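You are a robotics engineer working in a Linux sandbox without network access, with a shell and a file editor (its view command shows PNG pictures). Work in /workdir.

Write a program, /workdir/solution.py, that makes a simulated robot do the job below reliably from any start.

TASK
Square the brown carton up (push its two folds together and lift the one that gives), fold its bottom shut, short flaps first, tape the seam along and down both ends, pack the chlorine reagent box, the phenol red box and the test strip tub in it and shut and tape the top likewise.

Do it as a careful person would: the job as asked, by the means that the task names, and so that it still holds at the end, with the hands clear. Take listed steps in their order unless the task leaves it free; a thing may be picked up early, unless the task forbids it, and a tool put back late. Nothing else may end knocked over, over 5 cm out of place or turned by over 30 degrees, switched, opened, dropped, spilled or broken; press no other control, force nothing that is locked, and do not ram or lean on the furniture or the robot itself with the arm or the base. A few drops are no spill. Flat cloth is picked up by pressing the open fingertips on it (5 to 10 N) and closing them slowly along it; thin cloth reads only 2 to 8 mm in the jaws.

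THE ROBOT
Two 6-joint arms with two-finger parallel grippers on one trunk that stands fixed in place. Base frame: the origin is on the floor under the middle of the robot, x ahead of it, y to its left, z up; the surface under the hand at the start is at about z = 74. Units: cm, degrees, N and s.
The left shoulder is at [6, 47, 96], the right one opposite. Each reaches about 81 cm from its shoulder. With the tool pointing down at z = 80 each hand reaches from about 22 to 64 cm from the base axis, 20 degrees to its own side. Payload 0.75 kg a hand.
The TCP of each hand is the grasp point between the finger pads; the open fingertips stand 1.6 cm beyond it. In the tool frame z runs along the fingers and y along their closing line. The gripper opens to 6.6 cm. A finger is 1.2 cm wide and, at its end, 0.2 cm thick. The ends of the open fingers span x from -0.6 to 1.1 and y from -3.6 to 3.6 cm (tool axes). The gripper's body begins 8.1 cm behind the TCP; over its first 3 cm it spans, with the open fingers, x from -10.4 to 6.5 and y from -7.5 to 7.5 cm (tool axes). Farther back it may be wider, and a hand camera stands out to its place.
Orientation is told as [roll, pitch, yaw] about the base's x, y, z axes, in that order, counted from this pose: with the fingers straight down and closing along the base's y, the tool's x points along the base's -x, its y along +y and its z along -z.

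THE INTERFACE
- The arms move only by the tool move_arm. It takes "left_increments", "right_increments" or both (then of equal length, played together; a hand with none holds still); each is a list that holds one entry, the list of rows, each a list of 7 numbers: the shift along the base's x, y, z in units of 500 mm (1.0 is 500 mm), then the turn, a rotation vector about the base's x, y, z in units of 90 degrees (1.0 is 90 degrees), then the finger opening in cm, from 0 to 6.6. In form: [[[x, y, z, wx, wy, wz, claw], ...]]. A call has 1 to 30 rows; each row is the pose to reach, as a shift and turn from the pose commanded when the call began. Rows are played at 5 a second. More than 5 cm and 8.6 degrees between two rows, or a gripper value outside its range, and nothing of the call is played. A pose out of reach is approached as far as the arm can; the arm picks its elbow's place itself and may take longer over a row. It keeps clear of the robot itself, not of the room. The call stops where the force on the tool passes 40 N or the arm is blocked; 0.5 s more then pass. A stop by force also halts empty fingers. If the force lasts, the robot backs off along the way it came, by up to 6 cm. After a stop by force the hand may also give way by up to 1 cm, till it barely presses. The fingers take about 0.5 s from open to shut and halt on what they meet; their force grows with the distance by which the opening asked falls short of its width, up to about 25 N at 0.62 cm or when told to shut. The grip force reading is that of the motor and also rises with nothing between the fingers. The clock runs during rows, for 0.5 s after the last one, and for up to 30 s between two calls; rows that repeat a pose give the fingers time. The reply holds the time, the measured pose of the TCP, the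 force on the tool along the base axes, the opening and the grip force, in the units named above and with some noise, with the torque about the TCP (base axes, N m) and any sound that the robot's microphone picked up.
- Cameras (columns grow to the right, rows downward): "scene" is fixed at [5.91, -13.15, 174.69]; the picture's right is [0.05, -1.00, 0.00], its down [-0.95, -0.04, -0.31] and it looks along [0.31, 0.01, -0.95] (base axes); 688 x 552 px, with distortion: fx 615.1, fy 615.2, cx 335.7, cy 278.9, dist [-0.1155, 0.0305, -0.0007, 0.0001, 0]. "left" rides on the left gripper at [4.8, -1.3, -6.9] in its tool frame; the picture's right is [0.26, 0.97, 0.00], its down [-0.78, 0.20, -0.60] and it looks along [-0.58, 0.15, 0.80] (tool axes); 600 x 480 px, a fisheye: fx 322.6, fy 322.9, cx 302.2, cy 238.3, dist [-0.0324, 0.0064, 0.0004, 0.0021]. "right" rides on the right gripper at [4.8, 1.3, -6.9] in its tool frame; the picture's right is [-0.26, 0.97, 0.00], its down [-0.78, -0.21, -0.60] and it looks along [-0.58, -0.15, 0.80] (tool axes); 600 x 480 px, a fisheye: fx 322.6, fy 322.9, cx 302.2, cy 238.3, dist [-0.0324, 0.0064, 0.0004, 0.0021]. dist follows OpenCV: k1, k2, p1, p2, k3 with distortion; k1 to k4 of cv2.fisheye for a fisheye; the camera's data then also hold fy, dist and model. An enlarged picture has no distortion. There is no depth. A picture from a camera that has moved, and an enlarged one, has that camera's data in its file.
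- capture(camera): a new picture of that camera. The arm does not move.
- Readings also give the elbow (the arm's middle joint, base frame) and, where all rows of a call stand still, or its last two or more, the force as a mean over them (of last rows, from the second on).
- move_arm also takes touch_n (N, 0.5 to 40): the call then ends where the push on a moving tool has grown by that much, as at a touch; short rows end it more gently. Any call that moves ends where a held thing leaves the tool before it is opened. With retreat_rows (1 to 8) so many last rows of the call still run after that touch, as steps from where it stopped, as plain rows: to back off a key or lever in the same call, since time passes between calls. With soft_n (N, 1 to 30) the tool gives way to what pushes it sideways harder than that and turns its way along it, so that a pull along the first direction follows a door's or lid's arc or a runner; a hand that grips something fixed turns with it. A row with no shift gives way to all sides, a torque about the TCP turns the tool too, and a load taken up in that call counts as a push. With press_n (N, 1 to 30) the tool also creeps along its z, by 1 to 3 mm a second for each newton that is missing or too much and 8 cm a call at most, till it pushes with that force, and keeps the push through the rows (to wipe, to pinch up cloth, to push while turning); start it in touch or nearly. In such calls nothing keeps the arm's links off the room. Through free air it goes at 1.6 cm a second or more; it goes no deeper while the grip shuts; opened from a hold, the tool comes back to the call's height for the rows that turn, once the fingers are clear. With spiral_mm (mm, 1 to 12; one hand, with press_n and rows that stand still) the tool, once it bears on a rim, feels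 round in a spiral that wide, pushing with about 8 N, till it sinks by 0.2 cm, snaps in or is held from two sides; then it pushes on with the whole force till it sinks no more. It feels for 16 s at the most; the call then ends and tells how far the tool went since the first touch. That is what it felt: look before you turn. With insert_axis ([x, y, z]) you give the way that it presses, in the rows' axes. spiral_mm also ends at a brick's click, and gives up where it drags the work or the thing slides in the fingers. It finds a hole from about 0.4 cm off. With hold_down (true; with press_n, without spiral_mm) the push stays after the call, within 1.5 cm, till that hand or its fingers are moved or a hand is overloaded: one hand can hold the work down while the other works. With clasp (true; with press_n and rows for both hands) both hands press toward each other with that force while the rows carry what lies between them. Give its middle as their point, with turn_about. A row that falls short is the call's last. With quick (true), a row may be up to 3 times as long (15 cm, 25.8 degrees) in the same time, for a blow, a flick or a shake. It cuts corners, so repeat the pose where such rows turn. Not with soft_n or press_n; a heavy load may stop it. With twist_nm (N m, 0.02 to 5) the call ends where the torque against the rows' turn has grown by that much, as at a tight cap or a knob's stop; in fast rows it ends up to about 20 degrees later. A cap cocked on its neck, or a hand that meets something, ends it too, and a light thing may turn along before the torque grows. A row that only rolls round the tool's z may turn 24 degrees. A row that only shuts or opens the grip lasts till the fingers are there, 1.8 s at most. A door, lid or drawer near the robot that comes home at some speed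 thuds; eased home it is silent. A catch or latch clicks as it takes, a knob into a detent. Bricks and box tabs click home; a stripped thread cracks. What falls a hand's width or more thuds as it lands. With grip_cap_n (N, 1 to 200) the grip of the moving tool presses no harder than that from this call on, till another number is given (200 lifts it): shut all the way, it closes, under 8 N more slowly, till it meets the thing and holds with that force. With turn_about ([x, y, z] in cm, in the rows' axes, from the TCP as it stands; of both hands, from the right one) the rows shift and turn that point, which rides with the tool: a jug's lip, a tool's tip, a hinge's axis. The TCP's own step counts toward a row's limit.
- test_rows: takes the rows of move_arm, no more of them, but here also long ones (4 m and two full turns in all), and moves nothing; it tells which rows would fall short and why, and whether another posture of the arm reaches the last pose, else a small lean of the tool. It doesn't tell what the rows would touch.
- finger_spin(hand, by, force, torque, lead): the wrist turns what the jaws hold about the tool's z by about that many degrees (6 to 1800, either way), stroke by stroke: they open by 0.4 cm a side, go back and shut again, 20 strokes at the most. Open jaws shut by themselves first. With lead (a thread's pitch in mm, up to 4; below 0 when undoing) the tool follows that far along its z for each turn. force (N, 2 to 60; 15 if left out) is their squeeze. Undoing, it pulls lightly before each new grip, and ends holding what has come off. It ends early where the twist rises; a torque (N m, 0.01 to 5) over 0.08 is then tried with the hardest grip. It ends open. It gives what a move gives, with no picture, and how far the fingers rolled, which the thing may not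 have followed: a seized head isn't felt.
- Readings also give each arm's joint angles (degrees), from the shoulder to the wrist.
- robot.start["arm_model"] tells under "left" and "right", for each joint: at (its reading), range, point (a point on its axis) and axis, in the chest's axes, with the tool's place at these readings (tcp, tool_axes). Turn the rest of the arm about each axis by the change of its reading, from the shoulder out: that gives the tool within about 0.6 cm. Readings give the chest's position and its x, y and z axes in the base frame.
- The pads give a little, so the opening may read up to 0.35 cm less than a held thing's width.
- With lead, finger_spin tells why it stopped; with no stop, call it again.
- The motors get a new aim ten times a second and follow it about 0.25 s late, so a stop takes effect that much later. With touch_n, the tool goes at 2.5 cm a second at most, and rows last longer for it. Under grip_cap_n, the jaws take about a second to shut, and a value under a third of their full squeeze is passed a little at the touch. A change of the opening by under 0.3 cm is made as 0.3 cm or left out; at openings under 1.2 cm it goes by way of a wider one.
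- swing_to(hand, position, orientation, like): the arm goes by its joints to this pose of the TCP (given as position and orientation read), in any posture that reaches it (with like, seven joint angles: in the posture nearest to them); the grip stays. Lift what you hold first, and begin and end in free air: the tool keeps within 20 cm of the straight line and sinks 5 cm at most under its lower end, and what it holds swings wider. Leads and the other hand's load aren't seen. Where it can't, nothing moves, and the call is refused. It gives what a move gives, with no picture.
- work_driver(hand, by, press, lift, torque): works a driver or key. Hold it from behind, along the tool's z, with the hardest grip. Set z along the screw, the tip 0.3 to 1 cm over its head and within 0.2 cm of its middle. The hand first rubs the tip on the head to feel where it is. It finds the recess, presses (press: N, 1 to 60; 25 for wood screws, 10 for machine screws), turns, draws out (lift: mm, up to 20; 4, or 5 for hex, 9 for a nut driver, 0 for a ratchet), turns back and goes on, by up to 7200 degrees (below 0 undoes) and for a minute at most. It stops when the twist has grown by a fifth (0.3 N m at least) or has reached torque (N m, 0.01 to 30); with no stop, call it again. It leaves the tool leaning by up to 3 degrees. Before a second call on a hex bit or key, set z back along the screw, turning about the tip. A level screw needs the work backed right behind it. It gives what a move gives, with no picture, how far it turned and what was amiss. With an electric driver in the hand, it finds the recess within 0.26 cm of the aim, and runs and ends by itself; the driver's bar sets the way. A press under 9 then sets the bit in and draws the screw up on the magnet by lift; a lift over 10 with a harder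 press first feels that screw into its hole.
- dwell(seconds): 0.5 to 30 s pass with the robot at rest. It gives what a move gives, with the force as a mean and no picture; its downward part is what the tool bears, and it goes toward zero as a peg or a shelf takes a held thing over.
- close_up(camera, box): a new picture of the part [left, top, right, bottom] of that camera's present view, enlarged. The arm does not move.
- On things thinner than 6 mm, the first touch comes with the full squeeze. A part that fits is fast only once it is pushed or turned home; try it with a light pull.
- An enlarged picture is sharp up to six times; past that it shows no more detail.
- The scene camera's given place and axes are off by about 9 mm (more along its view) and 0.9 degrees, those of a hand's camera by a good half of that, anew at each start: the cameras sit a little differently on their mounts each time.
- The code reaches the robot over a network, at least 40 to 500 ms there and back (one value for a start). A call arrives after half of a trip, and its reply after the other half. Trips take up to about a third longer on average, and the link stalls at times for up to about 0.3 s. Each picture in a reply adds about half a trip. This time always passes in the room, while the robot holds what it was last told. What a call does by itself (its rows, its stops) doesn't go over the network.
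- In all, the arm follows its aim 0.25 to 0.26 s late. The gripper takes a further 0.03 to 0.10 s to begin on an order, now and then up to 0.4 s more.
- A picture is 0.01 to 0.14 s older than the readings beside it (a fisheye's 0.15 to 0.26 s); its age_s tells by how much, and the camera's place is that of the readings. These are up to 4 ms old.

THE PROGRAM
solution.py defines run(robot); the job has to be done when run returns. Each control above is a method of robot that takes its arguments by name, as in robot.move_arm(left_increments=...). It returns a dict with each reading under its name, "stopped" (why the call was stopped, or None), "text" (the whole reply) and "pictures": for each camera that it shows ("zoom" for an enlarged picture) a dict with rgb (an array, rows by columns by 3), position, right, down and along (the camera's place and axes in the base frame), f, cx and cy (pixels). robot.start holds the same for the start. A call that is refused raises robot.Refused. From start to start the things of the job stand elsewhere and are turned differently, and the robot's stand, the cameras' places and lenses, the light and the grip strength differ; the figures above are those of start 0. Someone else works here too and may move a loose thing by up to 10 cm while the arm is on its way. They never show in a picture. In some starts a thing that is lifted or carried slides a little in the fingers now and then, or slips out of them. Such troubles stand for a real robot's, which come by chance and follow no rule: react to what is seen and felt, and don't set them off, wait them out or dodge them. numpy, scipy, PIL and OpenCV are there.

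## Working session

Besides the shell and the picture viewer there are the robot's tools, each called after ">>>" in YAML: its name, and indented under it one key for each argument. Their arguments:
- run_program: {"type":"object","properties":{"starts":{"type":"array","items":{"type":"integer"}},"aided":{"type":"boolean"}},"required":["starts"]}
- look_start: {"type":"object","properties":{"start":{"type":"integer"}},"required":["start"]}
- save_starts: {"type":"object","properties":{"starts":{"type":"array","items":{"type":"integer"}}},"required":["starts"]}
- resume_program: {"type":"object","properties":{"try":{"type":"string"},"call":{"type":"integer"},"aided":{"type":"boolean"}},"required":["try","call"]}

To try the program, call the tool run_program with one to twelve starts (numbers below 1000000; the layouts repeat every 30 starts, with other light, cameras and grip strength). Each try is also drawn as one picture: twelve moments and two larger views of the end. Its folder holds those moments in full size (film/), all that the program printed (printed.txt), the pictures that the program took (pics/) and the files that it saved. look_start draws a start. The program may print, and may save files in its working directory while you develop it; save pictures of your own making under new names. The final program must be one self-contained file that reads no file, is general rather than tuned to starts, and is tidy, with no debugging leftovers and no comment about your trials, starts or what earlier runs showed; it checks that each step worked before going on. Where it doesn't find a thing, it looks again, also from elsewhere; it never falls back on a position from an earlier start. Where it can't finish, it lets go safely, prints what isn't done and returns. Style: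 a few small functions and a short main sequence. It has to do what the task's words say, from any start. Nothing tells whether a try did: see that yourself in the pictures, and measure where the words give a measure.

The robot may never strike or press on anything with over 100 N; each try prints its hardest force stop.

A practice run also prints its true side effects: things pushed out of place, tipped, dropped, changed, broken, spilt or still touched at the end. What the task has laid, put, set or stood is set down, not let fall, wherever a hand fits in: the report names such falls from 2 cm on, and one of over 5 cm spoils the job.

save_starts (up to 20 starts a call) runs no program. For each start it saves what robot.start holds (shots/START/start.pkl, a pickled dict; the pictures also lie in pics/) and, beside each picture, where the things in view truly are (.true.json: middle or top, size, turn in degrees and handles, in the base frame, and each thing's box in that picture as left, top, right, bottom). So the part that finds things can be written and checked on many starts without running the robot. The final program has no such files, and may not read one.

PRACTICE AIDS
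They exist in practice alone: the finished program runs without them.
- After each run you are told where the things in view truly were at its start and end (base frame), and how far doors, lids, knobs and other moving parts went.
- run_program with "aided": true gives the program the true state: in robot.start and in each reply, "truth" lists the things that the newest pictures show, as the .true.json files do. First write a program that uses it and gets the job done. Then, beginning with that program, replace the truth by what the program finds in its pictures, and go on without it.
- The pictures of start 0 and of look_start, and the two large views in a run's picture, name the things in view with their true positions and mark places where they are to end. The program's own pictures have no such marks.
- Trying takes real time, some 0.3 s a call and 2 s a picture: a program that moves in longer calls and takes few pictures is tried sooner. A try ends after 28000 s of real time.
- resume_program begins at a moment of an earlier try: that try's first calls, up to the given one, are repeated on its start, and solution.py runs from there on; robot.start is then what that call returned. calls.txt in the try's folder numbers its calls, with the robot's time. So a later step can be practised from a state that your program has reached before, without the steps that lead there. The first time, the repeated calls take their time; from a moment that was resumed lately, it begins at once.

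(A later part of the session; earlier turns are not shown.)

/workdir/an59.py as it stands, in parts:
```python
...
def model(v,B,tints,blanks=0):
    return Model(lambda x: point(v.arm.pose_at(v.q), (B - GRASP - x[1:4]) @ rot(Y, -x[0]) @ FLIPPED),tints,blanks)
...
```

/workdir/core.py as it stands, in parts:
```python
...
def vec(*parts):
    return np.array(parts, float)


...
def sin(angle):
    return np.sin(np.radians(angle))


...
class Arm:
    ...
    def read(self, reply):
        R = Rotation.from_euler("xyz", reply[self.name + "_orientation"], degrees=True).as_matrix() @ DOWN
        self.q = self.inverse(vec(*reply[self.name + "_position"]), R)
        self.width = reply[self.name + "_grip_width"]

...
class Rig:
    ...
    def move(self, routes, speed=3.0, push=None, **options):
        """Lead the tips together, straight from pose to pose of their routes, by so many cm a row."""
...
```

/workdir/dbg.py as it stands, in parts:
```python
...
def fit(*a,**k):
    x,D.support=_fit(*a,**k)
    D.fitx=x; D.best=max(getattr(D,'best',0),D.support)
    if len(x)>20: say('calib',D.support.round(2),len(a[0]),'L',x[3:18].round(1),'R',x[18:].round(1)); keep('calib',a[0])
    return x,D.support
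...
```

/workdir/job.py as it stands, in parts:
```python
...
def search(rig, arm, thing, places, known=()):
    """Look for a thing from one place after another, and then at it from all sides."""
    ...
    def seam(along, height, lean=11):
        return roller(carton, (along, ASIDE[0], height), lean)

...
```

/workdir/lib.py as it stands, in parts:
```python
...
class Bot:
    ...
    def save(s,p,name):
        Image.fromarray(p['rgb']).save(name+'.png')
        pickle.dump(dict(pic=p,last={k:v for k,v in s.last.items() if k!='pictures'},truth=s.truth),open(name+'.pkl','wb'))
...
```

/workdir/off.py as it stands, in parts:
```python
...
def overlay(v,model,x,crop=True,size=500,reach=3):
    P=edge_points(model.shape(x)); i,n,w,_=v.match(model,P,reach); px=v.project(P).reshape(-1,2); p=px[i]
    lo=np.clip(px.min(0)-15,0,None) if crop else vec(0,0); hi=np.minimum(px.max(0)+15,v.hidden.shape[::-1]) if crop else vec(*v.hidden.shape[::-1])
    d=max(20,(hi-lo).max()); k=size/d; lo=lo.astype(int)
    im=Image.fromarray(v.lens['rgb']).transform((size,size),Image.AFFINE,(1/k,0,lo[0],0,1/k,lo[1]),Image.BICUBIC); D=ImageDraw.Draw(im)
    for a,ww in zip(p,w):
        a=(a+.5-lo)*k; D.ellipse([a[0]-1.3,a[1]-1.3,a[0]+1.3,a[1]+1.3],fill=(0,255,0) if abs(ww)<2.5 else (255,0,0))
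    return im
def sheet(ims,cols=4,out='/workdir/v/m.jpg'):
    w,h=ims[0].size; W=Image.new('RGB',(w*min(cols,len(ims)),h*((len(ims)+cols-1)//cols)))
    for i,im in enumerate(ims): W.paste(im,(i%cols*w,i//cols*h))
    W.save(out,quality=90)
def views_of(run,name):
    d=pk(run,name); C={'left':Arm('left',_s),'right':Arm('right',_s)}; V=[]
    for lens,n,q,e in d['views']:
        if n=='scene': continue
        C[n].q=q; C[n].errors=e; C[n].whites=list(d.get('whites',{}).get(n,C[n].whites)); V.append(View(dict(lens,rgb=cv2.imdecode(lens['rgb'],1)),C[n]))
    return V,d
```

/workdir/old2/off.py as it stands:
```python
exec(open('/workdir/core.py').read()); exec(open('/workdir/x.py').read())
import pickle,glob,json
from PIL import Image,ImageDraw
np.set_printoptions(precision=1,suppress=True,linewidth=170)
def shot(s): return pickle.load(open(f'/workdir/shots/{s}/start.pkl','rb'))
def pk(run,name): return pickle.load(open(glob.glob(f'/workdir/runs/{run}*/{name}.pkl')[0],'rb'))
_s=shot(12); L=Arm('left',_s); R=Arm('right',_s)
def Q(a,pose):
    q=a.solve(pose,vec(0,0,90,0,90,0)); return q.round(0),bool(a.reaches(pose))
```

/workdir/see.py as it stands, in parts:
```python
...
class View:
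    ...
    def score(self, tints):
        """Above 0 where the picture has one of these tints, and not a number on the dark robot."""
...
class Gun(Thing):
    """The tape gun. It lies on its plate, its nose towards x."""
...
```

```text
truly, at the end (base frame, cm): brown carton middle [45.3, 0.1, 74.2], turned -91.0 degrees; chlorine reagent box middle [26.7, 15.6, 75.7], turned -1.0 degrees; brown carton inside top [40.8, 0.2, 81.9], turned -91.0 degrees; phenol red box middle [26.7, 25.6, 75.5], turned 0.0 degrees; test strip tub middle [55.2, 25.8, 76.2], turned 13.0 degrees; brown carton back bottom flap middle [36.2, -12.1, 83.0], turned to -0.8 degrees (shut 90.0, open 0.0); brown carton back wall middle [45.1, -12.3, 83.0], turned to 146.0 degrees (shut 90.0, open 0.0); brown carton right bottom flap middle [36.5, -17.0, 78.5], turned to 1.3 degrees (shut 90.0, open 0.0); brown carton left bottom flap middle [36.9, 5.1, 78.7], turned to 0.9 degrees (shut 90.0, open 0.0); brown carton back top flap middle [53.9, -12.5, 83.0], turned to 0.0 degrees (shut 90.0, open 0.0); brown carton left wall middle [45.4, 5.0, 78.7], turned to 34.0 degrees (shut 90.0, open 0.0); brown carton right top flap middle [53.5, -17.3, 78.4], turned to -0.0 degrees (shut 90.0, open 0.0); blue tape gun middle [49.0, -48.2, 76.9], turned 21.0 degrees; brown carton left top flap middle [53.9, 4.9, 78.7], turned to 0.0 degrees (shut 90.0, open 0.0); brown carton front bottom flap middle [36.4, 0.3, 74.2], turned to -0.0 degrees (shut 90.0, open 0.0)
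truly, parts that move: brown carton front top flap turns from 90 (shut) to 0 (open) degrees: 0 at the start, 0 to 0.3 on the way, 0.3 at the end; brown carton back wall turns from 90 (shut) to 0 (open) degrees: 178 at the start, 97.8 to 178 on the way, 146 at the end; brown carton back top flap turns from 90 (shut) to 0 (open) degrees: 0 at the start, 0 to 0 on the way, 0 at the end; brown carton left wall turns from 90 (shut) to 0 (open) degrees: 2 at the start, 2 to 82.2 on the way, 34 at the end; brown carton left top flap turns from 90 (shut) to 0 (open) degrees: 0 at the start, 0 to 0 on the way, 0 at the end; brown carton front bottom flap turns from 90 (shut) to 0 (open) degrees: 0 at the start, -0.9 to 0.1 on the way, -0 at the end; brown carton back bottom flap turns from 90 (shut) to 0 (open) degrees: 0 at the start, -0.8 to 0 on the way, -0.8 at the end; brown carton left bottom flap turns from 90 (shut) to 0 (open) degrees: 0 at the start, 0 to 1.5 on the way, 0.9 at the end

start 17: the program ran to its end; ended at 2060 s after 1116 calls; force stops 0; side effects: none; picture: runs/132_start17/film.png
truly, at the start (base frame, cm): brown carton middle [38.5, -28.6, 74.2], turned -81.0 degrees; chlorine reagent box middle [35.7, -7.2, 75.7], turned 54.0 degrees; brown carton inside top [34.1, -29.3, 81.8], turned -81.0 degrees; phenol red box middle [45.5, 16.6, 75.5], turned 179.0 degrees; test strip tub middle [54.4, -8.5, 76.2], turned -118.0 degrees; brown carton left bottom flap middle [29.6, -26.4, 74.8], turned to 0.0 degrees (shut 90.0, open 0.0); brown carton front bottom flap middle [29.7, -30.0, 74.2], turned to 0.0 degrees (shut 90.0, open 0.0); brown carton left wall middle [38.0, -25.1, 74.8], turned to 2.0 degrees (shut 90.0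, open 0.0); brown carton back bottom flap middle [32.0, -44.8, 75.1], turned to 0.0 degrees (shut 90.0, open 0.0); brown carton back wall middle [40.8, -43.4, 75.1], turned to 178.0 degrees (shut 90.0, open 0.0); brown carton left top flap middle [46.4, -23.8, 74.8], turned to 0.0 degrees (shut 90.0, open 0.0); brown carton front top flap middle [47.3, -27.2, 74.2], turned to 0.0 degrees (shut 90.0, open 0.0); brown carton right bottom flap middle [33.0, -48.2, 74.4], turned to -0.0 degrees (shut 90.0, open 0.0); brown carton right wall middle [41.4, -46.9, 74.4], turned to 2.0 degrees (shut 90.0, open 0.0); brown carton back top flap middle [49.6, -42.0, 75.1], turned to 0.0 degrees (shut 90.0, open 0.0); brown carton right top flap middle [49.7, -45.6, 74.4], turned to -0.0 degrees (shut 90.0, open 0.0)
truly, at the end (base frame, cm): brown carton middle [38.8, 1.2, 79.2], turned -13.0 degrees; brown carton back top flap middle [36.2, -10.1, 84.3], turned to 90.2 degrees (shut 90.0, open 0.0); brown carton back wall middle [35.4, -13.8, 79.2], turned to 90.3 degrees (shut 90.0, open 0.0); brown carton right top flap middle [44.3, -8.0, 83.9], turned to 90.0 degrees (shut 90.0, open 0.0); brown carton left top flap middle [29.9, -4.6, 83.9], turned to 90.0 degrees (shut 90.0, open 0.0); brown carton front top flap middle [37.9, -2.6, 84.3], turned to 90.3 degrees (shut 90.0, open 0.0); brown carton right wall middle [48.0, -8.9, 79.2], turned to 89.7 degrees (shut 90.0, open 0.0); brown carton left wall middle [26.2, -3.8, 79.2], turned to 89.7 degrees (shut 90.0, open 0.0)
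truly, parts that move: brown carton left bottom flap turns from 90 (shut) to 0 (open) degrees: 0 at the start, 0 to 144.1 on the way, 89.7 at the end; brown carton front bottom flap turns from 90 (shut) to 0 (open) degrees: 0 at the start, -1.1 to 90.3 on the way, 90 at the end; brown carton left wall turns from 90 (shut) to 0 (open) degrees: 2 at the start, 2 to 133.7 on the way, 89.7 at the end; brown carton back bottom flap turns from 90 (shut) to 0 (open) degrees: 0 at the start, -1.5 to 90.3 on the way, 90 at the end; brown carton back wall turns from 90 (shut) to 0 (open) degrees: 178 at the start, 46.3 to 178 on the way, 90.3 at the end; brown carton left top flap turns from 90 (shut) to 0 (open) degrees: 0 at the start, 0 to 145.9 on the way, 90 at the end; brown carton front top flap turns from 90 (shut) to 0 (open) degrees: 0 at the start, -3.8 to 90.3 on the way, 90.3 at the end; brown carton right bottom flap turns from 90 (shut) to 0 (open) degrees: -0 at the start, -0 to 144.8 on the way, 89.7 at the end
```

```bash
cd /workdir; for s in 0 1 3 5 7 8 11 12 13 14 15 17; do echo "## $s"; grep -E 'TROUB|STOP|GAVE|== end|CRASH|CAP|RANGE' runs/132_start$s/log.txt | cut -c1-150; cat runs/132_start$s/printed.txt | head -3; done
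```

```text
## 0
[230] STOP stopped in row 6 (right hand): the held thing left the tool; the commanded pose is now the measured one
[374] TROUBLE the tape does not stick to the far end ['tape', 'lay_strip', 'tape_far_end']
[765] TROUBLE the tape does not stick to the far end ['tape', 'lay_strip', 'tape_far_end']
[858] == end t=1638
## 1
[117] TROUBLE the test strip tub is not in the hand ['clear_table', '__enter__', 'holding']
[294] STOP stopped in row 6 (right hand): the held thing left the tool; the commanded pose is now the measured one
[799] == end t=1565
## 3
[277] STOP stopped in row 8 (right hand): the held thing left the tool; the commanded pose is now the measured one
[514] TROUBLE the chlorine reagent box is not in the hand ['pack', '__enter__', 'holding']
[829] == end t=1491
## 5
[273] STOP stopped in row 8 (right hand): the held thing left the tool; the commanded pose is now the measured one
[384] TROUBLE the tape gun is not to be seen ['tape', '__enter__', 'wielding']
[402] TROUBLE the tape gun is not to be seen ['tape', '__enter__', 'wielding']
[420] TROUBLE the tape gun is not to be seen ['tape', '__enter__', 'wielding']
[438] TROUBLE the tape gun is not to be seen ['tape', '__enter__', 'wielding']
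[444] GAVE UP the tape gun is not to be seen
## 7
[268] STOP stopped in row 7 (right hand): the held thing left the tool; the commanded pose is now the measured one
[753] == end t=1430
## 8
[241] STOP stopped in row 6 (right hand): the held thing left the tool; the commanded pose is now the measured one
[726] == end t=1369
## 11
[84] STOP stopped in row 1 (left hand): the held thing left the tool; the commanded pose is now the measured one
[90] TROUBLE the chlorine reagent box is not in the hand ['clear_table', 'put', 'check_held']
[164] TROUBLE the test strip tub is not in the hand ['clear_table', '__enter__', 'holding']
[347] STOP stopped in row 6 (right hand): the held thing left the tool; the commanded pose is now the measured one
[845] == end t=1642
## 12
[214] TROUBLE the carton was moved ['square', 'overbend', 'stop_left_fold']
[227] TROUBLE the carton was moved ['square', 'overbend', 'stop_left_fold']
[240] TROUBLE the carton was moved ['square', 'overbend', 'stop_left_fold']
[253] TROUBLE the carton was moved ['square', 'overbend', 'stop_left_fold']
[259] GAVE UP the carton was moved
## 13
[239] STOP stopped in row 5 (right hand): the held thing left the tool; the commanded pose is now the measured one
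[744] == end t=1400
## 14
[220] TROUBLE the carton was moved ['square', 'overbend', 'stop_left_fold']
[233] TROUBLE the carton was moved ['square', 'overbend', 'stop_left_fold']
[246] TROUBLE the carton was moved ['square', 'overbend', 'stop_left_fold']
[259] TROUBLE the carton was moved ['square', 'overbend', 'stop_left_fold']
[265] GAVE UP the carton was moved
## 15
[249] TROUBLE the carton was moved ['square', 'overbend', 'stop_left_fold']
[262] TROUBLE the carton was moved ['square', 'overbend', 'stop_left_fold']
[275] TROUBLE the carton was moved ['square', 'overbend', 'stop_left_fold']
[288] TROUBLE the carton was moved ['square', 'overbend', 'stop_left_fold']
[294] GAVE UP the carton was moved
## 17
[74] RANGE left [61 66 23 4 85 114] ['shift', 'go', 'move', 'pl']
[110] TROUBLE the test strip tub is not in the hand ['clear_table', '__enter__', 'holding']
[427] TROUBLE the tape does not stick to the far end ['tape', 'lay_strip', 'tape_far_end']
[497] TROUBLE the tape does not stick to the far end ['tape', 'lay_strip', 'tape_far_end']
[567] TROUBLE the tape does not stick to the far end ['tape', 'lay_strip', 'tape_far_end']
[731] STOP stopped in row 4 (left hand): the held thing left the tool; the commanded pose is now the measured one
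[733] TROUBLE the chlorine reagent box is not in the hand ['pack', 'lower_in', 'check_held']
[1008] TROUBLE the tape does not stick to the far end ['tape', 'lay_strip', 'tape_far_end']
[1101] == end t=2031
```

```bash
cd /workdir && for s in 12 14; do echo "## $s"; awk '/== 3/{on=1} on' runs/132_start$s/log.txt | cut -c1-190 | head -14; done; echo 127_12;  awk '/== 3/{on=1} /== 4/{on=0} on' runs/127_start12/log.txt | cut -c1-190; echo "## 5";  awk '/== 7/{on=1} on' runs/132_start5/log.txt | cut -c1-170 | head -14; cat see.py
```

```text
## 12
[148] == 3 square the carton up t=262
[152] find carton lr [44.2 -1.1 -2 1.2] err [-0.8 -0.1 0] s0.98 moved 0.0 W=2
[156] find carton lr [44.2 -1.1 -2 1.2] err [-0.8 -0.1 0] s0.98 moved 0.0 W=2
[187] find carton lr [44.9 -0.7 -3.2 6.8] err [-0.7 -0 -0.2] s0.98 moved 0.7 W=7 rb=1 loosl=-0.11 loosr=0.21 loosl=0.17
[211] find carton lr [45.3 0.9 -3.5 41.8] err [-0.7 -0.1 -0.5] s0.66 moved 1.7 W=33 rb=1 stopl=-0.10
[214] stayed False 0.15 [0 -0 -0 0.2]
[214] TROUBLE the carton was moved ['square', 'overbend', 'stop_left_fold']
[214] L[46 13.8 82] e[-0.1 -0.1 -0] F[-8 3 3] w0.0 R[43.6 -24.1 93.8] e[-0.2 0 -0.2] F[-2 -2 3] w2.43 C[46.0, 1.0, 74.2] y-93 t0 W=33 rb=1
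[224] find carton lr [45.3 1 -3.5 41.8] err [-0.7 -0 -0.5] s0.67 moved 0.0 W=33 rb=1
[227] stayed False 0.15 [-0.3 -0 0 0.3]
[227] TROUBLE the carton was moved ['square', 'overbend', 'stop_left_fold']
[227] L[46 14 81.9] e[-0 0.1 -0.1] F[-7 4 4] w0.0 R[43.7 -24.1 94.1] e[-0.1 -0 0.2] F[0 0 3] w2.38 C[46.0, 1.0, 74.2] y-93 t0 W=33 rb=1
[237] find carton lr [45.3 0.9 -3.5 41.9] err [-0.7 -0.1 -0.5] s0.67 moved 0.0 W=33 rb=1
[240] stayed False 0.16 [-0.4 -0 -0.1 0.2]
## 14
[152] == 3 square the carton up t=256
[156] find carton lr [45 -1.4 0.8 1.4] err [0.2 -0.3 -0.2] s0.98 moved 0.0 W=2
[160] find carton lr [45 -1.4 0.8 1.4] err [0.2 -0.3 -0.2] s0.98 moved 0.0 W=2
[194] find carton lr [45.7 -1 0.2 7] err [0.2 -0.4 -0.8] s0.98 moved 0.8 W=8 bb=-1 lb=1 rb=1 loosl=0.02 loosr=0.30 loosl=0.34
[217] find carton lr [45.9 0.5 -0.5 42.9] err [0.2 -0.4 -0.5] s0.68 moved 1.5 W=34 bb=-1 rb=1 stopl=0.05
[220] stayed False 0.14 [0 -0 0.6 0.1]
[220] TROUBLE the carton was moved ['square', 'overbend', 'stop_left_fold']
[220] L[46 13.5 82.3] e[-0.1 -0 0.3] F[-6 4 4] w0.0 R[45.6 -24.4 94.2] e[-0.1 0 0.1] F[-7 -2 1] w2.38 C[45.7, 0.9, 74.2] y-90 t0 W=34 bb=-1 rb=1
[230] find carton lr [46 0.6 -0.5 43] err [0.3 -0.3 -0.5] s0.69 moved 0.0 W=34 bb=-1 rb=1
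[233] stayed False 0.15 [0.2 -0 0.6 0.2]
[233] TROUBLE the carton was moved ['square', 'overbend', 'stop_left_fold']
[233] L[46 13.5 82.2] e[-0.1 -0.1 0.2] F[-7 3 3] w0.0 R[45.7 -24.3 94.1] e[-0 -0 -0] F[-6 -2 0] w2.4 C[45.7, 0.9, 74.2] y-90 t0 W=34 bb=-1 rb=1
[243] find carton lr [45.9 0.6 -0.6 42.9] err [0.2 -0.3 -0.6] s0.69 moved 0.0 W=34 bb=-1 rb=1
[246] stayed False 0.15 [0.8 -0 0.9 0.3]
127_12
[179] == 3 square the carton up t=320
[183] find carton lr [44.4 -1 -0.7 1.5] err [-0.7 -0.1 0.3] s0.98 moved 0.0 W=2
[187] find carton lr [44.4 -1 -0.7 1.4] err [-0.7 -0.1 0.3] s0.98 moved 0.0 W=2
[219] find carton lr [45 -0.8 -2.1 6.8] err [-0.8 -0.1 -0.1] s0.98 moved 0.7 W=7 rb=1 loosl=-0.11 loosr=0.19 loosl=0.21
[243] find carton lr [45.4 1 -2.3 31.8] err [-0.7 0 -0.3] s0.97 moved 1.8 W=32 rb=1 stopl=-0.05
[260] STOP stopped in row 5 (right hand): the held thing left the tool; the commanded pose is now the measured one
[268] find carton lr [45.7 2.6 -0.9 81.2] err [-0.6 -0 0.1] s0.93 moved 1.6 W=81 rb=1 stopl=-0.08
## 5
[370] == 7 tape the bottom t=694
[374] find carton lr [35.9 -6.7 74.6 95.2 88 88 41.2 48.1] err [-0.8 -0.5 -2.2] s0.86 moved 0.1 W=87 bb=40 bt=-1 fb=46 ft=2 lb=88 rb=88
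[376] NOT FOUND tape gun 0.31 [45.9 -61.9 16]
[378] find tape g r [44 -59.7 -30] err [-1.9 2.2 -46] s0.70 moved 74.2
[382] find tape g rr [44 -59.6 -29.2] err [-1.9 2.3 -45.2] s0.69 moved 0.1
[384] NOT FOUND tape gun 0.41 [45.9 -61.9 16]
[384] TROUBLE the tape gun is not to be seen ['tape', '__enter__', 'wielding']
[384] L[33.7 24.5 110.9] e[0 0.1 0.1] F[3 -1 -1] R[37.1 -57.9 88.4] e[-0.3 0.1 0] F[2 -1 2] C[35.0, -13.8, 86.6] y-14 t90 W=92 bb=40 bt=-1 fb=46 ft=2 lb=88 rb=88
[394] find carton lr [36 -6.7 74.4 94.9 88 88 41.1 48.7] err [-0.6 -0.4 -1.3] s0.88 moved 0.1 W=92 bb=40 bt=-1 fb=46 ft=2 lb=88 rb=88
[396] find tape g r [43.9 -59.7 -29.1] err [-2 2.2 -45.1] s0.65 moved 0.1
[400] find tape g rr [43.9 -59.6 -28.9] err [-2 2.3 -44.9] s0.71 moved 0.1
[402] NOT FOUND tape gun 0.39 [45.9 -61.9 16]
[402] TROUBLE the tape gun is not to be seen ['tape', '__enter__', 'wielding']
[402] L[33.6 24.4 110.7] e[-0 -0 -0.1] F[-1 0 2] R[37.5 -58 88.5] e[0.1 0 0.1] F[1 0 3] C[35.0, -13.8, 86.6] y-14 t90 W=92 bb=40 bt=-1 fb=46 ft=2 lb=88 rb=88


# ---------------------------------------------------------------- pictures

CARD, MAGENTA, ORANGE, TEAL, BLUE = (37, 0.075), (-12, 0.08), (33, 0.09), (185, 0.09), (-144, 0.09)  # hue, strength
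CORNERS = np.array(list(product((0, 1), repeat=3)), float)
EDGES = np.array([[i, j] for i in range(8) for j in range(i) if np.abs(CORNERS[i] - CORNERS[j]).sum() == 1])
GRID = np.stack(np.meshgrid(np.arange(14, 72, 0.5), np.arange(-85, 50, 0.5), TABLE), -1)[:, :, 0]
MOST_BENT = 100  # no fold of the carton rests at a greater angle
SLIVER = 3.5  # stripes of a silhouette that are narrower than so many pixels do not show

# shape(x) gives a thing's blocks for x = (x, y, yaw, ...); the last `blanks` of them hide its tints.
Model = namedtuple("Model", "shape tints blanks")


def sample(image, pixels):
    """The image's values at an array of pixels (rows x columns x 2)."""
    pixels = pixels.astype(np.float32)
    return cv2.remap(image, pixels[..., 0], pixels[..., 1], cv2.INTER_LINEAR, borderMode=cv2.BORDER_CONSTANT)


def edge_points(blocks):
    ends = blocks[:, EDGES]
    return ends[:, :, :1] + (ends[:, :, 1:] - ends[:, :, :1]) * np.linspace(0, 1, 13)[:, None]


def silhouette(model, pixels, size):
    mask = np.zeros(size, np.uint8)
    for i, one in enumerate(pixels):
        hull = cv2.convexHull((np.clip(one.reshape(-1, 2), -3000, 3000) * 16).astype(np.int32))
        cv2.fillConvexPoly(mask, hull, 255 * (i < len(pixels) - model.blanks), shift=4)
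    return mask


class View:
    """A picture of a hand's camera, and where that sat."""

    def __init__(self, picture, arm):
        self.lens, self.arm, self.q = picture, arm, arm.q
        p, R = arm.forward(self.q)
        self.at = R.T @ (picture["position"] - p)
        self.axes = R.T @ np.column_stack([picture["right"], picture["down"], picture["along"]])
        self.colours = self.balanced(cv2.GaussianBlur(picture["rgb"].astype(np.float32), (0, 0), 0.8))
        self.chroma = self.colours / (self.colours.sum(-1, keepdims=True) + 0.2) @ np.column_stack(
            [unit([2, -1, -1]), unit([0, 1, -1])]).astype(np.float32)
        dark = (self.colours.max(-1) < np.clip(0.5 - 3 * norm(self.chroma), 0.21, 0.33)).astype(np.uint8)
        self.hidden = cv2.dilate(cv2.erode(dark, np.ones((9, 9))), np.ones((15, 15))) > 0
        self.scores = {}

    @property
    def pose(self):
        errors = self.arm.errors
        return within(self.arm.pose_at(self.q), self.at + errors[:3], turn(errors[3:6]) @ self.axes)

    def project(self, points):
        (p, R), lens, k = self.pose, self.lens, self.lens["dist"]
        x, y, z = np.moveaxis((points - p) @ R, -1, 0)
        r = np.hypot(x, y) + 1e-9
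        t = np.minimum(np.arctan2(r, z), 1.5)
        t = t * (1 + k[0] * t ** 2 + k[1] * t ** 4 + k[2] * t ** 6 + k[3] * t ** 8)
        return np.stack([lens["f"] * x / r * t + lens["cx"], lens["fy"] * y / r * t + lens["cy"]], -1)

    def shows(self, pixels):
        return ((pixels >= 3) & (pixels < vec(*self.lens["rgb"].shape[1::-1]) - 4)).all(-1)

    def balanced(self, rgb):
        """Colours as shares of those of the bare table."""
        pixels = self.project(GRID[40:226, 14:88])
        seen = sample(rgb, pixels)[self.shows(pixels)]
        seen = seen[seen.max(1) < 250]
        if len(seen) < 20:
            seen = rgb.reshape(-1, 3)
        self.arm.whites.append(np.median(seen[seen.min(1) >= 0.6 * np.percentile(seen.min(1), 90)], axis=0))
        return rgb / np.median(self.arm.whites[:15], axis=0).astype(np.float32)

    def score(self, tints):
        """Above 0 where the picture has one of these tints, and not a number on the dark robot."""
        if tints not in self.scores:
            parts = [(self.chroma @ vec(cos(hue), sin(hue)) - strength, self.chroma @ vec(-sin(hue), cos(hue)))
                     for hue, strength in tints]
            score = np.max([along - 2 * np.maximum(np.abs(across) - 0.03, 0) for along, across in parts], axis=0)
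            score = cv2.morphologyEx(score.astype(np.float32), cv2.MORPH_CLOSE, np.ones((3, 3)))
            self.scores[tints] = np.where(self.hidden, np.nan, score).astype(np.float32)
        return self.scores[tints]

    def ignore(self, thing):
        """Treat the part of the picture that a thing takes up as hidden."""
        mask = silhouette(thing.model, self.project(edge_points(thing.model.shape(thing.x))), self.hidden.shape)
        self.hidden, self.scores = self.hidden | (cv2.dilate(mask, np.ones((13, 13))) > 0), {}

    def agreement(self, model, points):
        """The tinted area in a silhouette, less the rest of it and what is tinted around it, in square cm."""
        pixels = self.project(points)
        scale = self.lens["f"] / norm(points.mean((0, 1, 2)) - self.pose[0])
        margin = int(scale) + 1
        low = np.maximum(pixels.min((0, 1, 2)).astype(int) - margin, 0)
        high = np.maximum(pixels.max((0, 1, 2)).astype(int) + margin, 0)
        tinted = np.sign(self.score(model.tints)[low[1]:high[1], low[0]:high[0]])
        if not tinted.size:
            return 0
        mask = silhouette(model, pixels - low, tinted.shape)
        around = cv2.dilate(mask, np.ones((2 * margin, 2 * margin))) > mask
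        return (np.nansum(tinted[mask > 0]) - np.sum(tinted[around] > 0)) / scale ** 2

    def match(self, model, points, reach):
        """Of the outline's points: index, normal, way along it to the tint's border, and weight."""
        pixels = self.project(points)
        mask, along = silhouette(model, pixels, self.hidden.shape), np.gradient(pixels, axis=2)
        along[:, :, [0, -1]] = 0
        along, pixels = along.reshape(-1, 2), pixels.reshape(-1, 2)
        normals = along[:, ::-1] * (1, -1) / (norm(along)[:, None] + 1e-9)
        slack = np.hypot(0.7, 30 / norm(points - self.pose[0]).reshape(-1, 1))  # pixels a step: more from near
        sides, wide = (sample(mask, pixels[:, None] + way[:, None] * vec(-1, 1)[:, None]) / 255 @ (1, -1)
                       for way in (normals * 1.5, normals * slack * SLIVER))
        normals *= np.sign(sides)[:, None]
        steps = np.arange(-reach - 2.5, reach + 3)
        lines = pixels[:, None] + (normals * slack)[:, None] * steps[:, None]
        profile = np.where(self.shows(lines), sample(self.score(model.tints), lines), np.nan)
        seen = (sides * wide > 0.75) & np.isfinite(profile[:, reach + 1:reach + 5]).all(1)
        profile, steps = np.clip(profile[seen], -0.12, 0.15), steps[2:-3] + 0.5
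        drop = np.nan_to_num(profile[:, :-3] - profile[:, 3:])
        before, here, after = drop[:, :-2], drop[:, 1:-1], drop[:, 2:]
        border = (here > np.maximum(before, after)) & (here > 0.04) & (profile[:, :-5] > 0)
        ways = np.where(border, steps + (after - before) / np.maximum(4 * here - 2 * (before + after), 1e-6), 1e3)
        way = ways[np.arange(len(ways)), (border * here / (1 + (steps / reach) ** 2)).argmax(1)]
        return np.flatnonzero(seen), (normals / slack)[seen], way, np.minimum(norm(along / slack)[seen] / 5, 1)


def fit(views, model, guess, spread, reaches=(12, 8, 5, 3, 3)):
    """The x near the guess whose outline suits the views best, and the share of it that they bear out."""
    x = np.array(guess, float)
    for reach in reaches:
        points = edge_points(model.shape(x))
        matches = [view.match(model, points, reach) for view in views]

        def outline(x):
            points = edge_points(model.shape(x)).reshape(-1, 3)
            return np.concatenate([(view.project(points[index]) * normals).sum(1)
                                   for view, (index, normals, *_) in zip(views, matches)])

        here = outline(x)
        slopes = np.column_stack([(outline(x + step) - here) * 100 for step in np.diag(spread) / 100])
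        ways, worth = (np.concatenate([match[k] for match in matches]) for k in (2, 3))
        step = np.zeros(len(x))
        for _ in range(6):
            weighted = slopes.T * worth / (1 + ((slopes @ step - ways) / (reach / 3)) ** 2) ** 2 / reach ** 2 * 4
            step = np.linalg.solve(weighted @ slopes + np.eye(len(x)), weighted @ ways - (x - guess) / spread)
        x = x + step * spread
    return x, worth @ (np.abs(ways) < 2.5) / (worth.sum() + 5)


def climb(views, model, x, steps):
    """Go by ever finer steps to the best agreement. Gives it and its x."""
    def agreement(x):
        points = edge_points(model.shape(x))[:, :, ::4]
        return sum(view.agreement(model, points) for view in views)

    best, moves = agreement(x), np.diag(steps)
    for scale in (1, 0.5, 0.25):
        for _ in range(10):
            last = best
            for move in np.vstack([moves, -moves]) * scale:
                value = agreement(x + move)
                if value > best and ((x + move)[3:] < MOST_BENT).all():
                    x, best = x + move, value
            if best == last:
                break
    return best, x


def patches(view, tints, height, area):
    """The middles of the tinted patches at this height over the table that have about this area."""
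    pixels = view.project(GRID + Z * height)
    tinted = (sample(view.score(tints), pixels) > 0) & view.shows(pixels)
    _, _, stats, middles = cv2.connectedComponentsWithStats(tinted.astype(np.uint8))
    sizes = stats[1:, cv2.CC_STAT_AREA] / 4 / area
    return [GRID[0, 0, :2] + middles[1 + i] / 2 for i in np.argsort(np.abs(np.log(sizes)))[:6] if 0.25 < sizes[i] < 5]


# ---------------------------------------------------------------- shapes

LENGTH, WIDTH, FLAP, CARD_THICKNESS = 22.35, 15.35, 7.5, 0.35  # of the carton, between the middles of its walls


def block(origin, a, b, c):
    """The corners of a block, from one of them and its three edges."""
    return origin + CORNERS @ np.array([a, b, c])


def box(low, high):
    return block(vec(*low), *np.diag(vec(*high) - low))


def drum(x, y, radius, low, high):
    """An upright cylinder, as blocks that cross."""
    bar = box((-radius, -radius * 0.2, low), (radius, radius * 0.2, high))
    return [point((vec(x, y, 0), rot(Z, angle)), bar) for angle in np.arange(0, 180, 22.5)]


def rigid(blocks, *tints, blanks=0):
    return Model(lambda x: point(on_table(*x[:3]), blocks), tints, blanks)


def lying_shape(x):
    """The carton on its front wall, its bottom towards -x and its end walls raised by the angle x[3]."""
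    rise = vec(0, -cos(x[3]), abs(sin(x[3]))) * 15.17
    left, right = vec(0, 11.13, 0.175), vec(0, -10.95 - rise[2] / 75, 0.175)
    lift, blocks = Z * CARD_THICKNESS * cos(x[3]), []
    for start, way, hinge in ((left, right - left, 5.1), (left + lift, rise, 4.75),
                              (left + lift + rise, right - left, 5.1), (right, rise, 4.75)):
        across, inset = np.cross(unit(way), X) * CARD_THICKNESS, unit(way) * 0.4
        blocks.append(block(start - across / 2 - X * 5.05, X * 10.1, way, across))
        blocks += [block(start - across / 2 + end * hinge + inset, end * (FLAP + 0.05), way - 2 * inset, across)
                   for end in (X, -X)]
    return point(on_table(*x[:3]), blocks)


def standing(hinge):
    """The carton upright, its seam along y; x[3:] are the angles of its corners, short flaps and long flaps."""
    def shape(x):
        blocks = [box((-7.75, -11.25, hinge - 10.1), (7.75, 11.25, hinge)), box((-7.8, -10.7, 0), (7.8, 10.7, hinge)),
                  box((-7.2, -11.3, 0.4), (7.2, 11.3, hinge))]
        for out, angle in zip((Y, -Y, X, -X), x[4:]):
            short, along = abs(out[1]), np.cross(Z, out)
            half, span = (LENGTH / 2, WIDTH / 2 - 0.4) if short else (WIDTH / 2, LENGTH / 2 - 0.4)
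            way, across = Z * cos(angle) - out * sin(angle), (out * cos(angle) + Z * sin(angle)) * CARD_THICKNESS
            start = out * half + Z * (hinge - 0.4 * short) - along * span - across / 2
            blocks.append(block(start, way * FLAP, along * 2 * span, across))
        return point(on_table(*x[:3]), blocks @ np.array([(sin(x[3]), -cos(x[3]), 0), Y, Z]))
    return Model(shape, (CARD,), 0)


def packet(length, width, height, tint):
    """A box whose top is white but for a stripe."""
    return rigid([box((-length / 2, -width / 2, 0), (length / 2, width / 2, height)),
                  box((-length / 2, -width / 2, height), (length / 2, 0.08 * width, height))], tint, blanks=1)


class Thing:
    """Something on the table: x is where it was last seen, and spread how far off that may be."""

    proof = 0.6  # the share of its outline that the pictures must bear out
    bounds = (14, -85), (72, 50)  # of the part of the table where it may be

    def __init__(self, name, model, middle, area, yaws, angles=()):
        self.name, self.model, self.middle, self.area, self.yaws = name, model, vec(*middle), area, yaws
        self.x, self.spread = vec(0, 0, 0, *angles), vec(1.5, 1.5, 8, *[12] * len(angles))

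    @property
    def pose(self):
        return on_table(*self.x[:3])

    def at(self, local, axes):
        return within(self.pose, local, axes)

    def clears(self, place, room):
        """Whether it keeps out of the rectangle that reaches so far to either side of a place."""
        outline = self.model.shape(self.x)[..., :2].reshape(-1, 2)
        return ((outline.min(0) > place + room) | (outline.max(0) < place - room)).any()

    def stayed(self, views):
        x, support = fit(views, self.model, self.x, np.r_[self.spread[:3], np.ones(len(self.x) - 3)])
        return support > 0.35 and norm(x[:2] - self.x[:2]) < 1.4

    def guesses(self, views, steps):
        """The poses all over the table that agree best with the views, the best first."""
        places = [place for view in views for place in patches(view, self.model.tints, self.middle[2], self.area)]
        places = [place for i, place in enumerate(places) if all(norm(place - other) > 2 for other in places[:i])
                  and (np.clip(place, *self.bounds) == place).all()]
        starts = [vec(*(place - (rot(Z, yaw) @ self.middle)[:2]), yaw, *self.x[3:])
                  for place, yaw in product(places, self.x[2] + vec(*self.yaws))]
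        peaks = [climb(views, self.model, x, steps) for x in [self.x, *starts]]
        return [x for _, x in sorted(peaks, key=lambda peak: -peak[0])[:3]]

    def find(self, views, afresh=False):
        """Look for it where it was, then all over the table. Gives how far it has moved."""
        x, support = fit(views, self.model, self.x, self.spread) if views else (self.x, 0)
        if views and (afresh or support < self.proof + 0.18):
            fits = [fit(views, self.model, guess, self.spread) for guess in self.guesses(views, self.spread)]
            rival, better = max(fits, key=lambda result: result[1])
            if better > support + (0 if afresh else 0.1):
                x, support = rival, better
        if support < self.proof:
            raise Trouble(f"the {self.name} is not to be seen")
        moved, self.x = norm(x[:2] - self.x[:2]), x
        return moved


class Carton(Thing):
    """The carton. While it lies, it has no hinge height."""

    proof = 0.48

    def __init__(self):
        super().__init__("carton", Model(lying_shape, (CARD,), 0), (0, -7.5, 1), 900, (-30, 0, 30), [2])
        self.hinge, self.taped, self.passes, self.filled_before = None, False, 0, {}

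    def stands(self, x, y, yaw, hinge):
        """Take it to stand here, with the hinges of its upright flaps at this height over the table."""
        super().__init__("carton", standing(hinge), (0, 0, hinge), 700, (-30, 0, 30), [88, 0, 0, 0, 0])
        self.x[:3], self.hinge, self.taped, self.passes = (x, y, yaw), hinge, False, 0

    def facing(self, local, axes):
        """A pose from the middle of its hinges' plane, with y towards its left wall."""
        return within(raised(on_table(*self.x[:2], wrap(self.x[2], 90)), self.hinge), local, axes)


class Item(Thing):
    """Something to pack. Without a length it is round."""

    proof, bounds, squeeze = 0.42, ((18, -32), (64, 50)), 10

    def __init__(self, name, tint, width, height, length=None):
        self.round, self.width, self.height, self.length = not length, width, height, length or width
        self.nape = min(height, 4)  # the height at which it is held for packing
        if self.round:
            self.proof = 0.35  # it may have toppled
            super().__init__(name, rigid(drum(0, 0, width / 2, 0, height), tint), (0, 0, height / 2), 28, [0])
        else:
            model = packet(length, width, height, tint)
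            super().__init__(name, model, (0, 0.5, height - 0.5), 0.6 * length * width, range(0, 360, 30))

    def stowed(self):
        return min(norm(self.x[:2] - slot) for slot in SLOTS) < 2 and (self.round or abs(wrap(self.x[2], 180)) < 15)


def contents():
    return [Item("chlorine reagent box", MAGENTA, 4.8, 3.4, 9.5), Item("phenol red box", ORANGE, 4.4, 3.0, 7.5),
            Item("test strip tub", TEAL, 4.85, 4.5)]


class Gun(Thing):
    """The tape gun. It lies on its plate, its nose towards x."""

    proof, width, squeeze = 0.48, 2.2, 200
    home = None  # the pose that it has to be brought back to

    def __init__(self):
        handle, hub = box((-14.7, -2.75, 1.45), (-1.95, -0.75, 4.25)), drum(3.97, 0.9, 3.5, 5.35, 5.45)
        super().__init__("tape gun", rigid([handle, *hub], BLUE), (3.97, 0.9, 5.4), 40, (-30, 0, 30))
```

```bash
cd /workdir && cat off.py; ls runs/132_start5/f03[78]*; grep -h "tape g" runs/12[5-7]_start5/log.txt runs/11*_start5/log.txt 2>/dev/null | head -8 | cut -c1-120
```

```text
exec(open('/workdir/core.py').read()); exec(open('/workdir/see.py').read())
import pickle,glob,json,time
from PIL import Image,ImageDraw
np.set_printoptions(precision=2,suppress=True,linewidth=170)
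def shot(s): return pickle.load(open(f'/workdir/shots/{s}/start.pkl','rb'))
def pk(run,name): return pickle.load(open(glob.glob(f'/workdir/runs/{run}*/{name}.pkl')[0],'rb'))
def truth(s):
    k={}
    for f in glob.glob(f'/workdir/shots/{s}/pics/*.true.json'): k.update({t['name']:t for t in json.load(open(f))['things']})
    return k
_s=shot(12); L=Arm('left',_s); R=Arm('right',_s)
def Q(a,pose): return a.solve(pose).round(0),bool(a.reaches(pose))
def overlay(v,model,x,crop=True,size=500,reach=3):
    P=edge_points(model.shape(x)); i,n,w,_=v.match(model,P,reach); px=v.project(P).reshape(-1,2); p=px[i]
    lo=np.clip(px.min(0)-15,0,None) if crop else vec(0,0); hi=np.minimum(px.max(0)+15,v.hidden.shape[::-1]) if crop else vec(*v.hidden.shape[::-1])
    d=max(20,(hi-lo).max()); k=size/d; lo=lo.astype(int)
    im=Image.fromarray(v.lens['rgb']).transform((size,size),Image.AFFINE,(1/k,0,lo[0],0,1/k,lo[1]),Image.BICUBIC); D=ImageDraw.Draw(im)
    for a,ww in zip(p,w):
        a=(a+.5-lo)*k; D.ellipse([a[0]-1.3,a[1]-1.3,a[0]+1.3,a[1]+1.3],fill=(0,255,0) if abs(ww)<2.5 else (255,0,0))
    return im
def sheet(ims,cols=4,out='/workdir/v/m.jpg'):
    w,h=ims[0].size; W=Image.new('RGB',(w*min(cols,len(ims)),h*((len(ims)+cols-1)//cols)))
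    for i,im in enumerate(ims): W.paste(im,(i%cols*w,i//cols*h))
    W.save(out,quality=90)
def views_of(run,name):
    d=pk(run,name); C={'left':Arm('left',_s),'right':Arm('right',_s)}; V=[]
    for lens,n,q,e in d['views']:
        if n=='scene': continue
        C[n].q=q; C[n].errors=e; C[n].whites=list(d.get('whites',{}).get(n,C[n].whites)); V.append(View(dict(lens,rgb=cv2.imdecode(lens['rgb'],1)),C[n]))
    return V,d
runs/132_start5/f0370.pkl
runs/132_start5/f0374.pkl
runs/132_start5/f0376.pkl
runs/132_start5/f0378.pkl
runs/132_start5/f0382.pkl
runs/132_start5/f0384.pkl
```

```bash
cd /workdir && python3 - <<'E'
exec(open('off.py').read())
ims=[]; g=Gun()
for n in ('f0376','f0378','f0382','f0384'):
    V,d=views_of('132_start5',n)
    for v in V:
        im=overlay(v,g.model,vec(45.5,-62,16),crop=False,size=400); ims.append(im)
    print(n,len(V),fit(V,g.model,vec(45.5,-62,16),g.spread))
V,d=views_of('132_start5','f0382')
for v in V:
    s=v.score(g.model.tints); a=np.where(np.isnan(s),0,np.where(s>0,255,100)).astype(np.uint8); ims.append(Image.fromarray(a).convert('RGB').resize((400,320)))
sheet(ims,4)
E
```

```text
f0376 1 (array([ 44.33, -62.71,  16.27]), np.float64(0.9425169324353233))
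f0378 1 (array([ 44.27, -62.87,  15.7 ]), np.float64(0.8326039755558778))
f0382 2 (array([ 44.26, -62.65,  15.08]), np.float64(0.9118022823904757))
f0384 1 (array([ 44.42, -62.57,  15.79]), np.float64(0.819924807344182))
```

View /workdir/v/m.jpg

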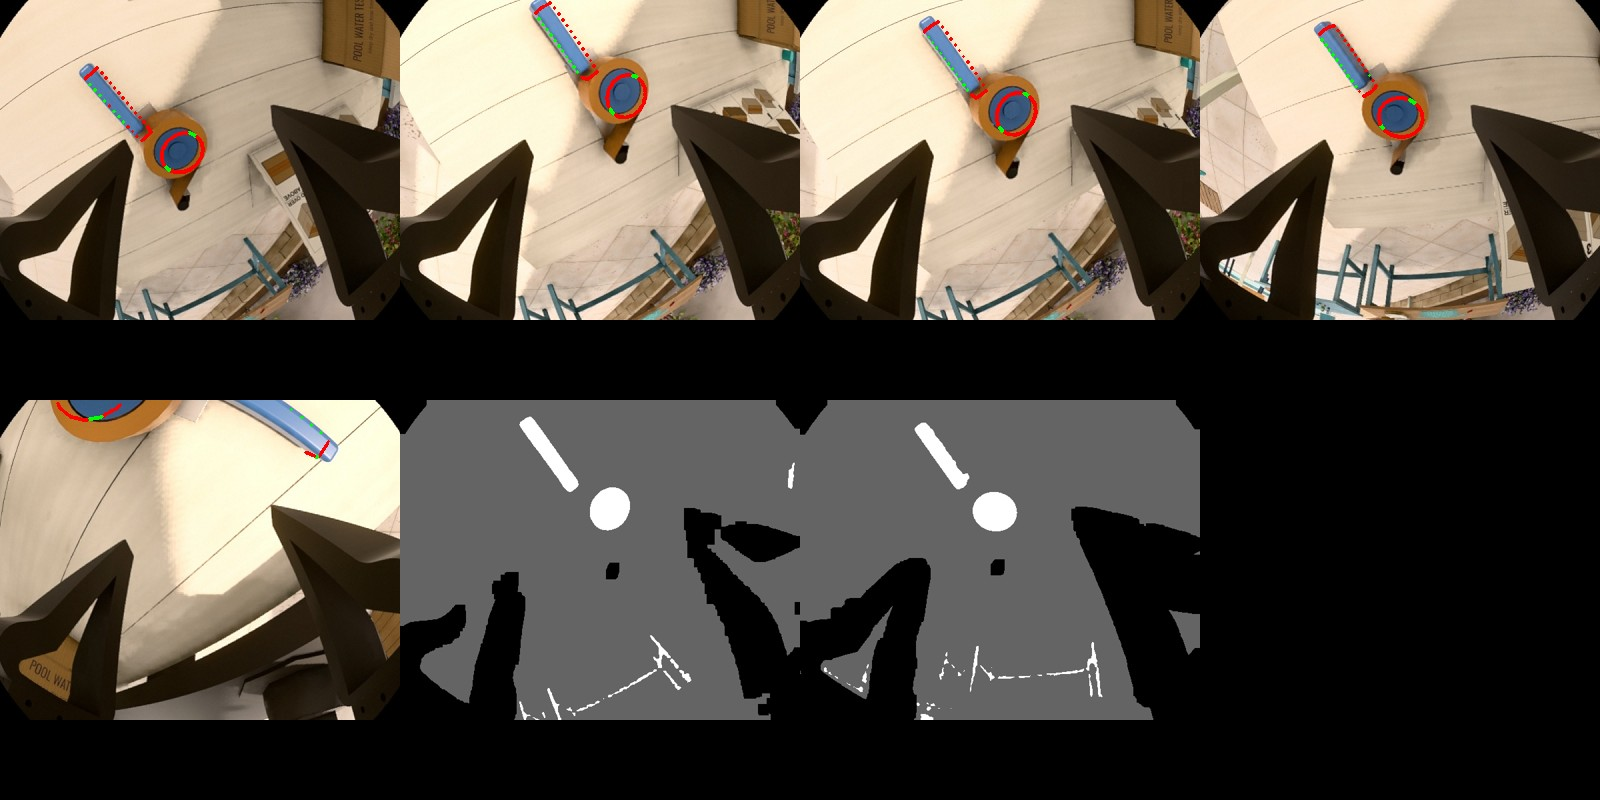

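```bash
cd /workdir && cat > an60.py <<'E'
import sys,re,glob
# per pass: lateral offsets at far wall / seam / near wall with sounds
for r in sys.argv[1:]:
    print('##',r); o=''
    for l in open(f'runs/{r}/log.txt'):
        if 'TROUBLE' in l and 'tape' in l: print(o,'FAIL',l.split('TROUBLE')[1][:40]); o=''
        if re.search(r'== (8|end)',l): print(o,'OK'); o=''
        m=re.search(r"\] (.{0,27})\| \[([-\d. ]+)\] e\[([-\d. ]+)\].*C\[([-\d. ]+)\] p(-?\d+) k(-?\d+) \[([-\d. ]+)\] ro \[([-\d. ]+)\] w([\d.]+)(.*)",l)
        if not m: continue
        src=m[1]; C=list(map(float,m[4].split())); ro=list(map(float,m[8].split())); snd=''.join(w[0] for w in re.findall('rip|snap',m[10]))
        import math
        off=ro[1]-C[1]-ro[0]*math.sin(math.radians(C[2]+0))*1
        if 'rig.move({right: [wa' in src and abs(int(m[6]))>=0 or 'seam(1,' in src or 'seam(-10' in src or snd:
            tag='F' if ro[0]>10.5 else 'N' if ro[0]<-12 else 'S'
            o+=f" {tag}{off:+.1f}/{m[5]}/{m[6]}{snd and ':'+snd}"
E
python3 an60.py 132_start{0,1,3,7,8,11,13,17} | cut -c1-330
```

```text
## 132_start0
 F-0.2/47/9:r F-1.0/47/0:r S-19.1/48/-1:s FAIL  the tape does not stick to the far end 
 F+0.6/48/9:r F+0.7/48/8:r S+0.3/47/-1:rrr S+0.5/47/-2:rrr N+0.6/47/-8:r S-18.6/49/-6:s OK
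 F-0.1/46/9:r F-0.3/46/8:r F-0.3/47/-0:sr S-18.9/47/-1:s FAIL  the tape does not stick to the far end 
 F+1.0/47/8:r F+0.7/47/8:rsr F+0.7/48/8:r S-0.6/45/-1:rrr S-0.9/44/-1:rrr N-1.5/42/-9:r N-2.0/40/-9:sr S-18.9/47/-6:s OK
## 132_start1
 F+0.1/47/8:r F+0.3/48/8:rr S-0.1/47/-1:rrr S+0.2/47/-1:rrr N-0.3/46/-7:r S-19.8/47/-7:s OK
 F+0.8/47/8:r F+0.5/47/8:rsr F+0.6/47/9:rr S-0.5/45/-1:rrr S-0.3/46/-2:rrr N-0.7/44/-8:r N-0.6/44/-8:sr S-19.4/46/-5:s OK
## 132_start3
 F-0.0/49/5:r F+0.1/49/6:rr S+0.1/49/-2:rrr S+0.0/48/-1:rrr N-0.1/46/-4:r N+0.3/48/-5:r S-19.0/49/-5:s OK
 F+0.1/49/6:r F+0.2/49/5:rsr F+0.3/49/5:rr S+0.2/47/-2:rrr S-0.0/47/-1:rrrr N+0.1/46/-3:r N+0.5/47/-4:rsr S-18.9/48/-4:s OK
## 132_start7
 F+0.1/47/8:r F+0.3/47/8:rr S+0.2/47/-1:rrrr S+0.6/48/-0:rrr S+0.1/47/-0:r N-0.1/45/-8:r S-19.6/46/-7:s OK
 F+0.5/47/8:r F+0.4/47/8:rsr F+0.1/46/8:r S-0.3/45/-1:rrr S-0.4/45/-0:rrr N-1.2/42/-8:r N-1.9/39/-9:sr S-19.4/46/-5:s OK
## 132_start8
 F-0.2/47/8:r F-0.0/47/8:rr S-0.5/46/-0:rrr S-0.3/46/-1:rrr N-0.6/45/-7:r N-0.9/44/-8:r S-19.5/47/-6:s OK
 F+0.1/47/8:r F-0.1/47/8:rsr F-0.2/47/9:rr S-0.7/46/-1:rrr S-0.8/45/-1:rrr N-1.3/43/-8:r N-1.4/43/-8:sr S-22.9/39/-4:s OK
## 132_start11
 F+0.1/49/5:r F+0.3/49/5:r S+0.8/49/-1:rrrr S+1.1/49/-0:rrrr N+1.1/48/-6:r N+0.8/48/-6:r S-18.1/50/-6:s OK
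 F+0.3/48/6:r F+0.0/47/6:rsr F+0.2/47/7:rr S-0.5/45/-1:rrr S-0.9/45/-1:rrr N-0.9/43/-4:r N-0.8/43/-5:rsr S-19.5/46/-4:s OK
## 132_start13
 F-0.4/48/6:r F+0.1/48/6:rr S+0.1/48/-1:rrr S+0.4/48/-1:rrr N+0.1/46/-3:r N+0.0/47/-4:r S-19.0/48/-4:s OK
 F-0.2/48/5:r F-0.2/47/6:rsr F-0.2/47/6:rr S-0.4/45/-1:rrrr S-0.2/46/-1:rrr N-0.5/45/-3:r N-0.4/44/-4:rsr N-0.7/44/-5:r S-19.7/45/-4:s OK
## 132_start17
 FAIL  the tape does not stick to the far end 
 FAIL  the tape does not stick to the far end 
 FAIL  the tape does not stick to the far end 
 F-0.3/48/6:r F-0.2/48/6:r S-0.2/47/-1:rrrr S+0.3/48/-1:rrrr N+0.6/46/-3:r N+0.6/46/-4:r S-18.9/48/-2:s OK
 FAIL  the tape does not stick to the far end 
 F+0.7/48/6:r F+0.5/48/6:rsr F+0.8/49/6:rr S+0.8/47/-1:rrr S+0.6/47/-1:rrr N+0.7/45/-4:r N+1.2/46/-4:rsr S-18.4/47/-4:s OK
```

```bash
cd /workdir && cat > an61.py <<'E'
import sys,glob
from PIL import Image,ImageDraw
rs=sys.argv[1:]; w,h=260,208
W=Image.new('RGB',(w*6,h*len(rs)))
for j,r in enumerate(rs):
    for i,f in enumerate(sorted(glob.glob(f'runs/{r}/a0?.png'))[:6]):
        W.paste(Image.open(f).convert('RGB').resize((w,h),Image.LANCZOS),(i*w,j*h))
    ImageDraw.Draw(W).text((3,j*h+3),r,fill=(255,255,0))
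W.save('v/m.jpg',quality=88)
E
python3 an61.py 132_start{0,1,3,7,8,11,13,17}
```

```text
(no output)
```

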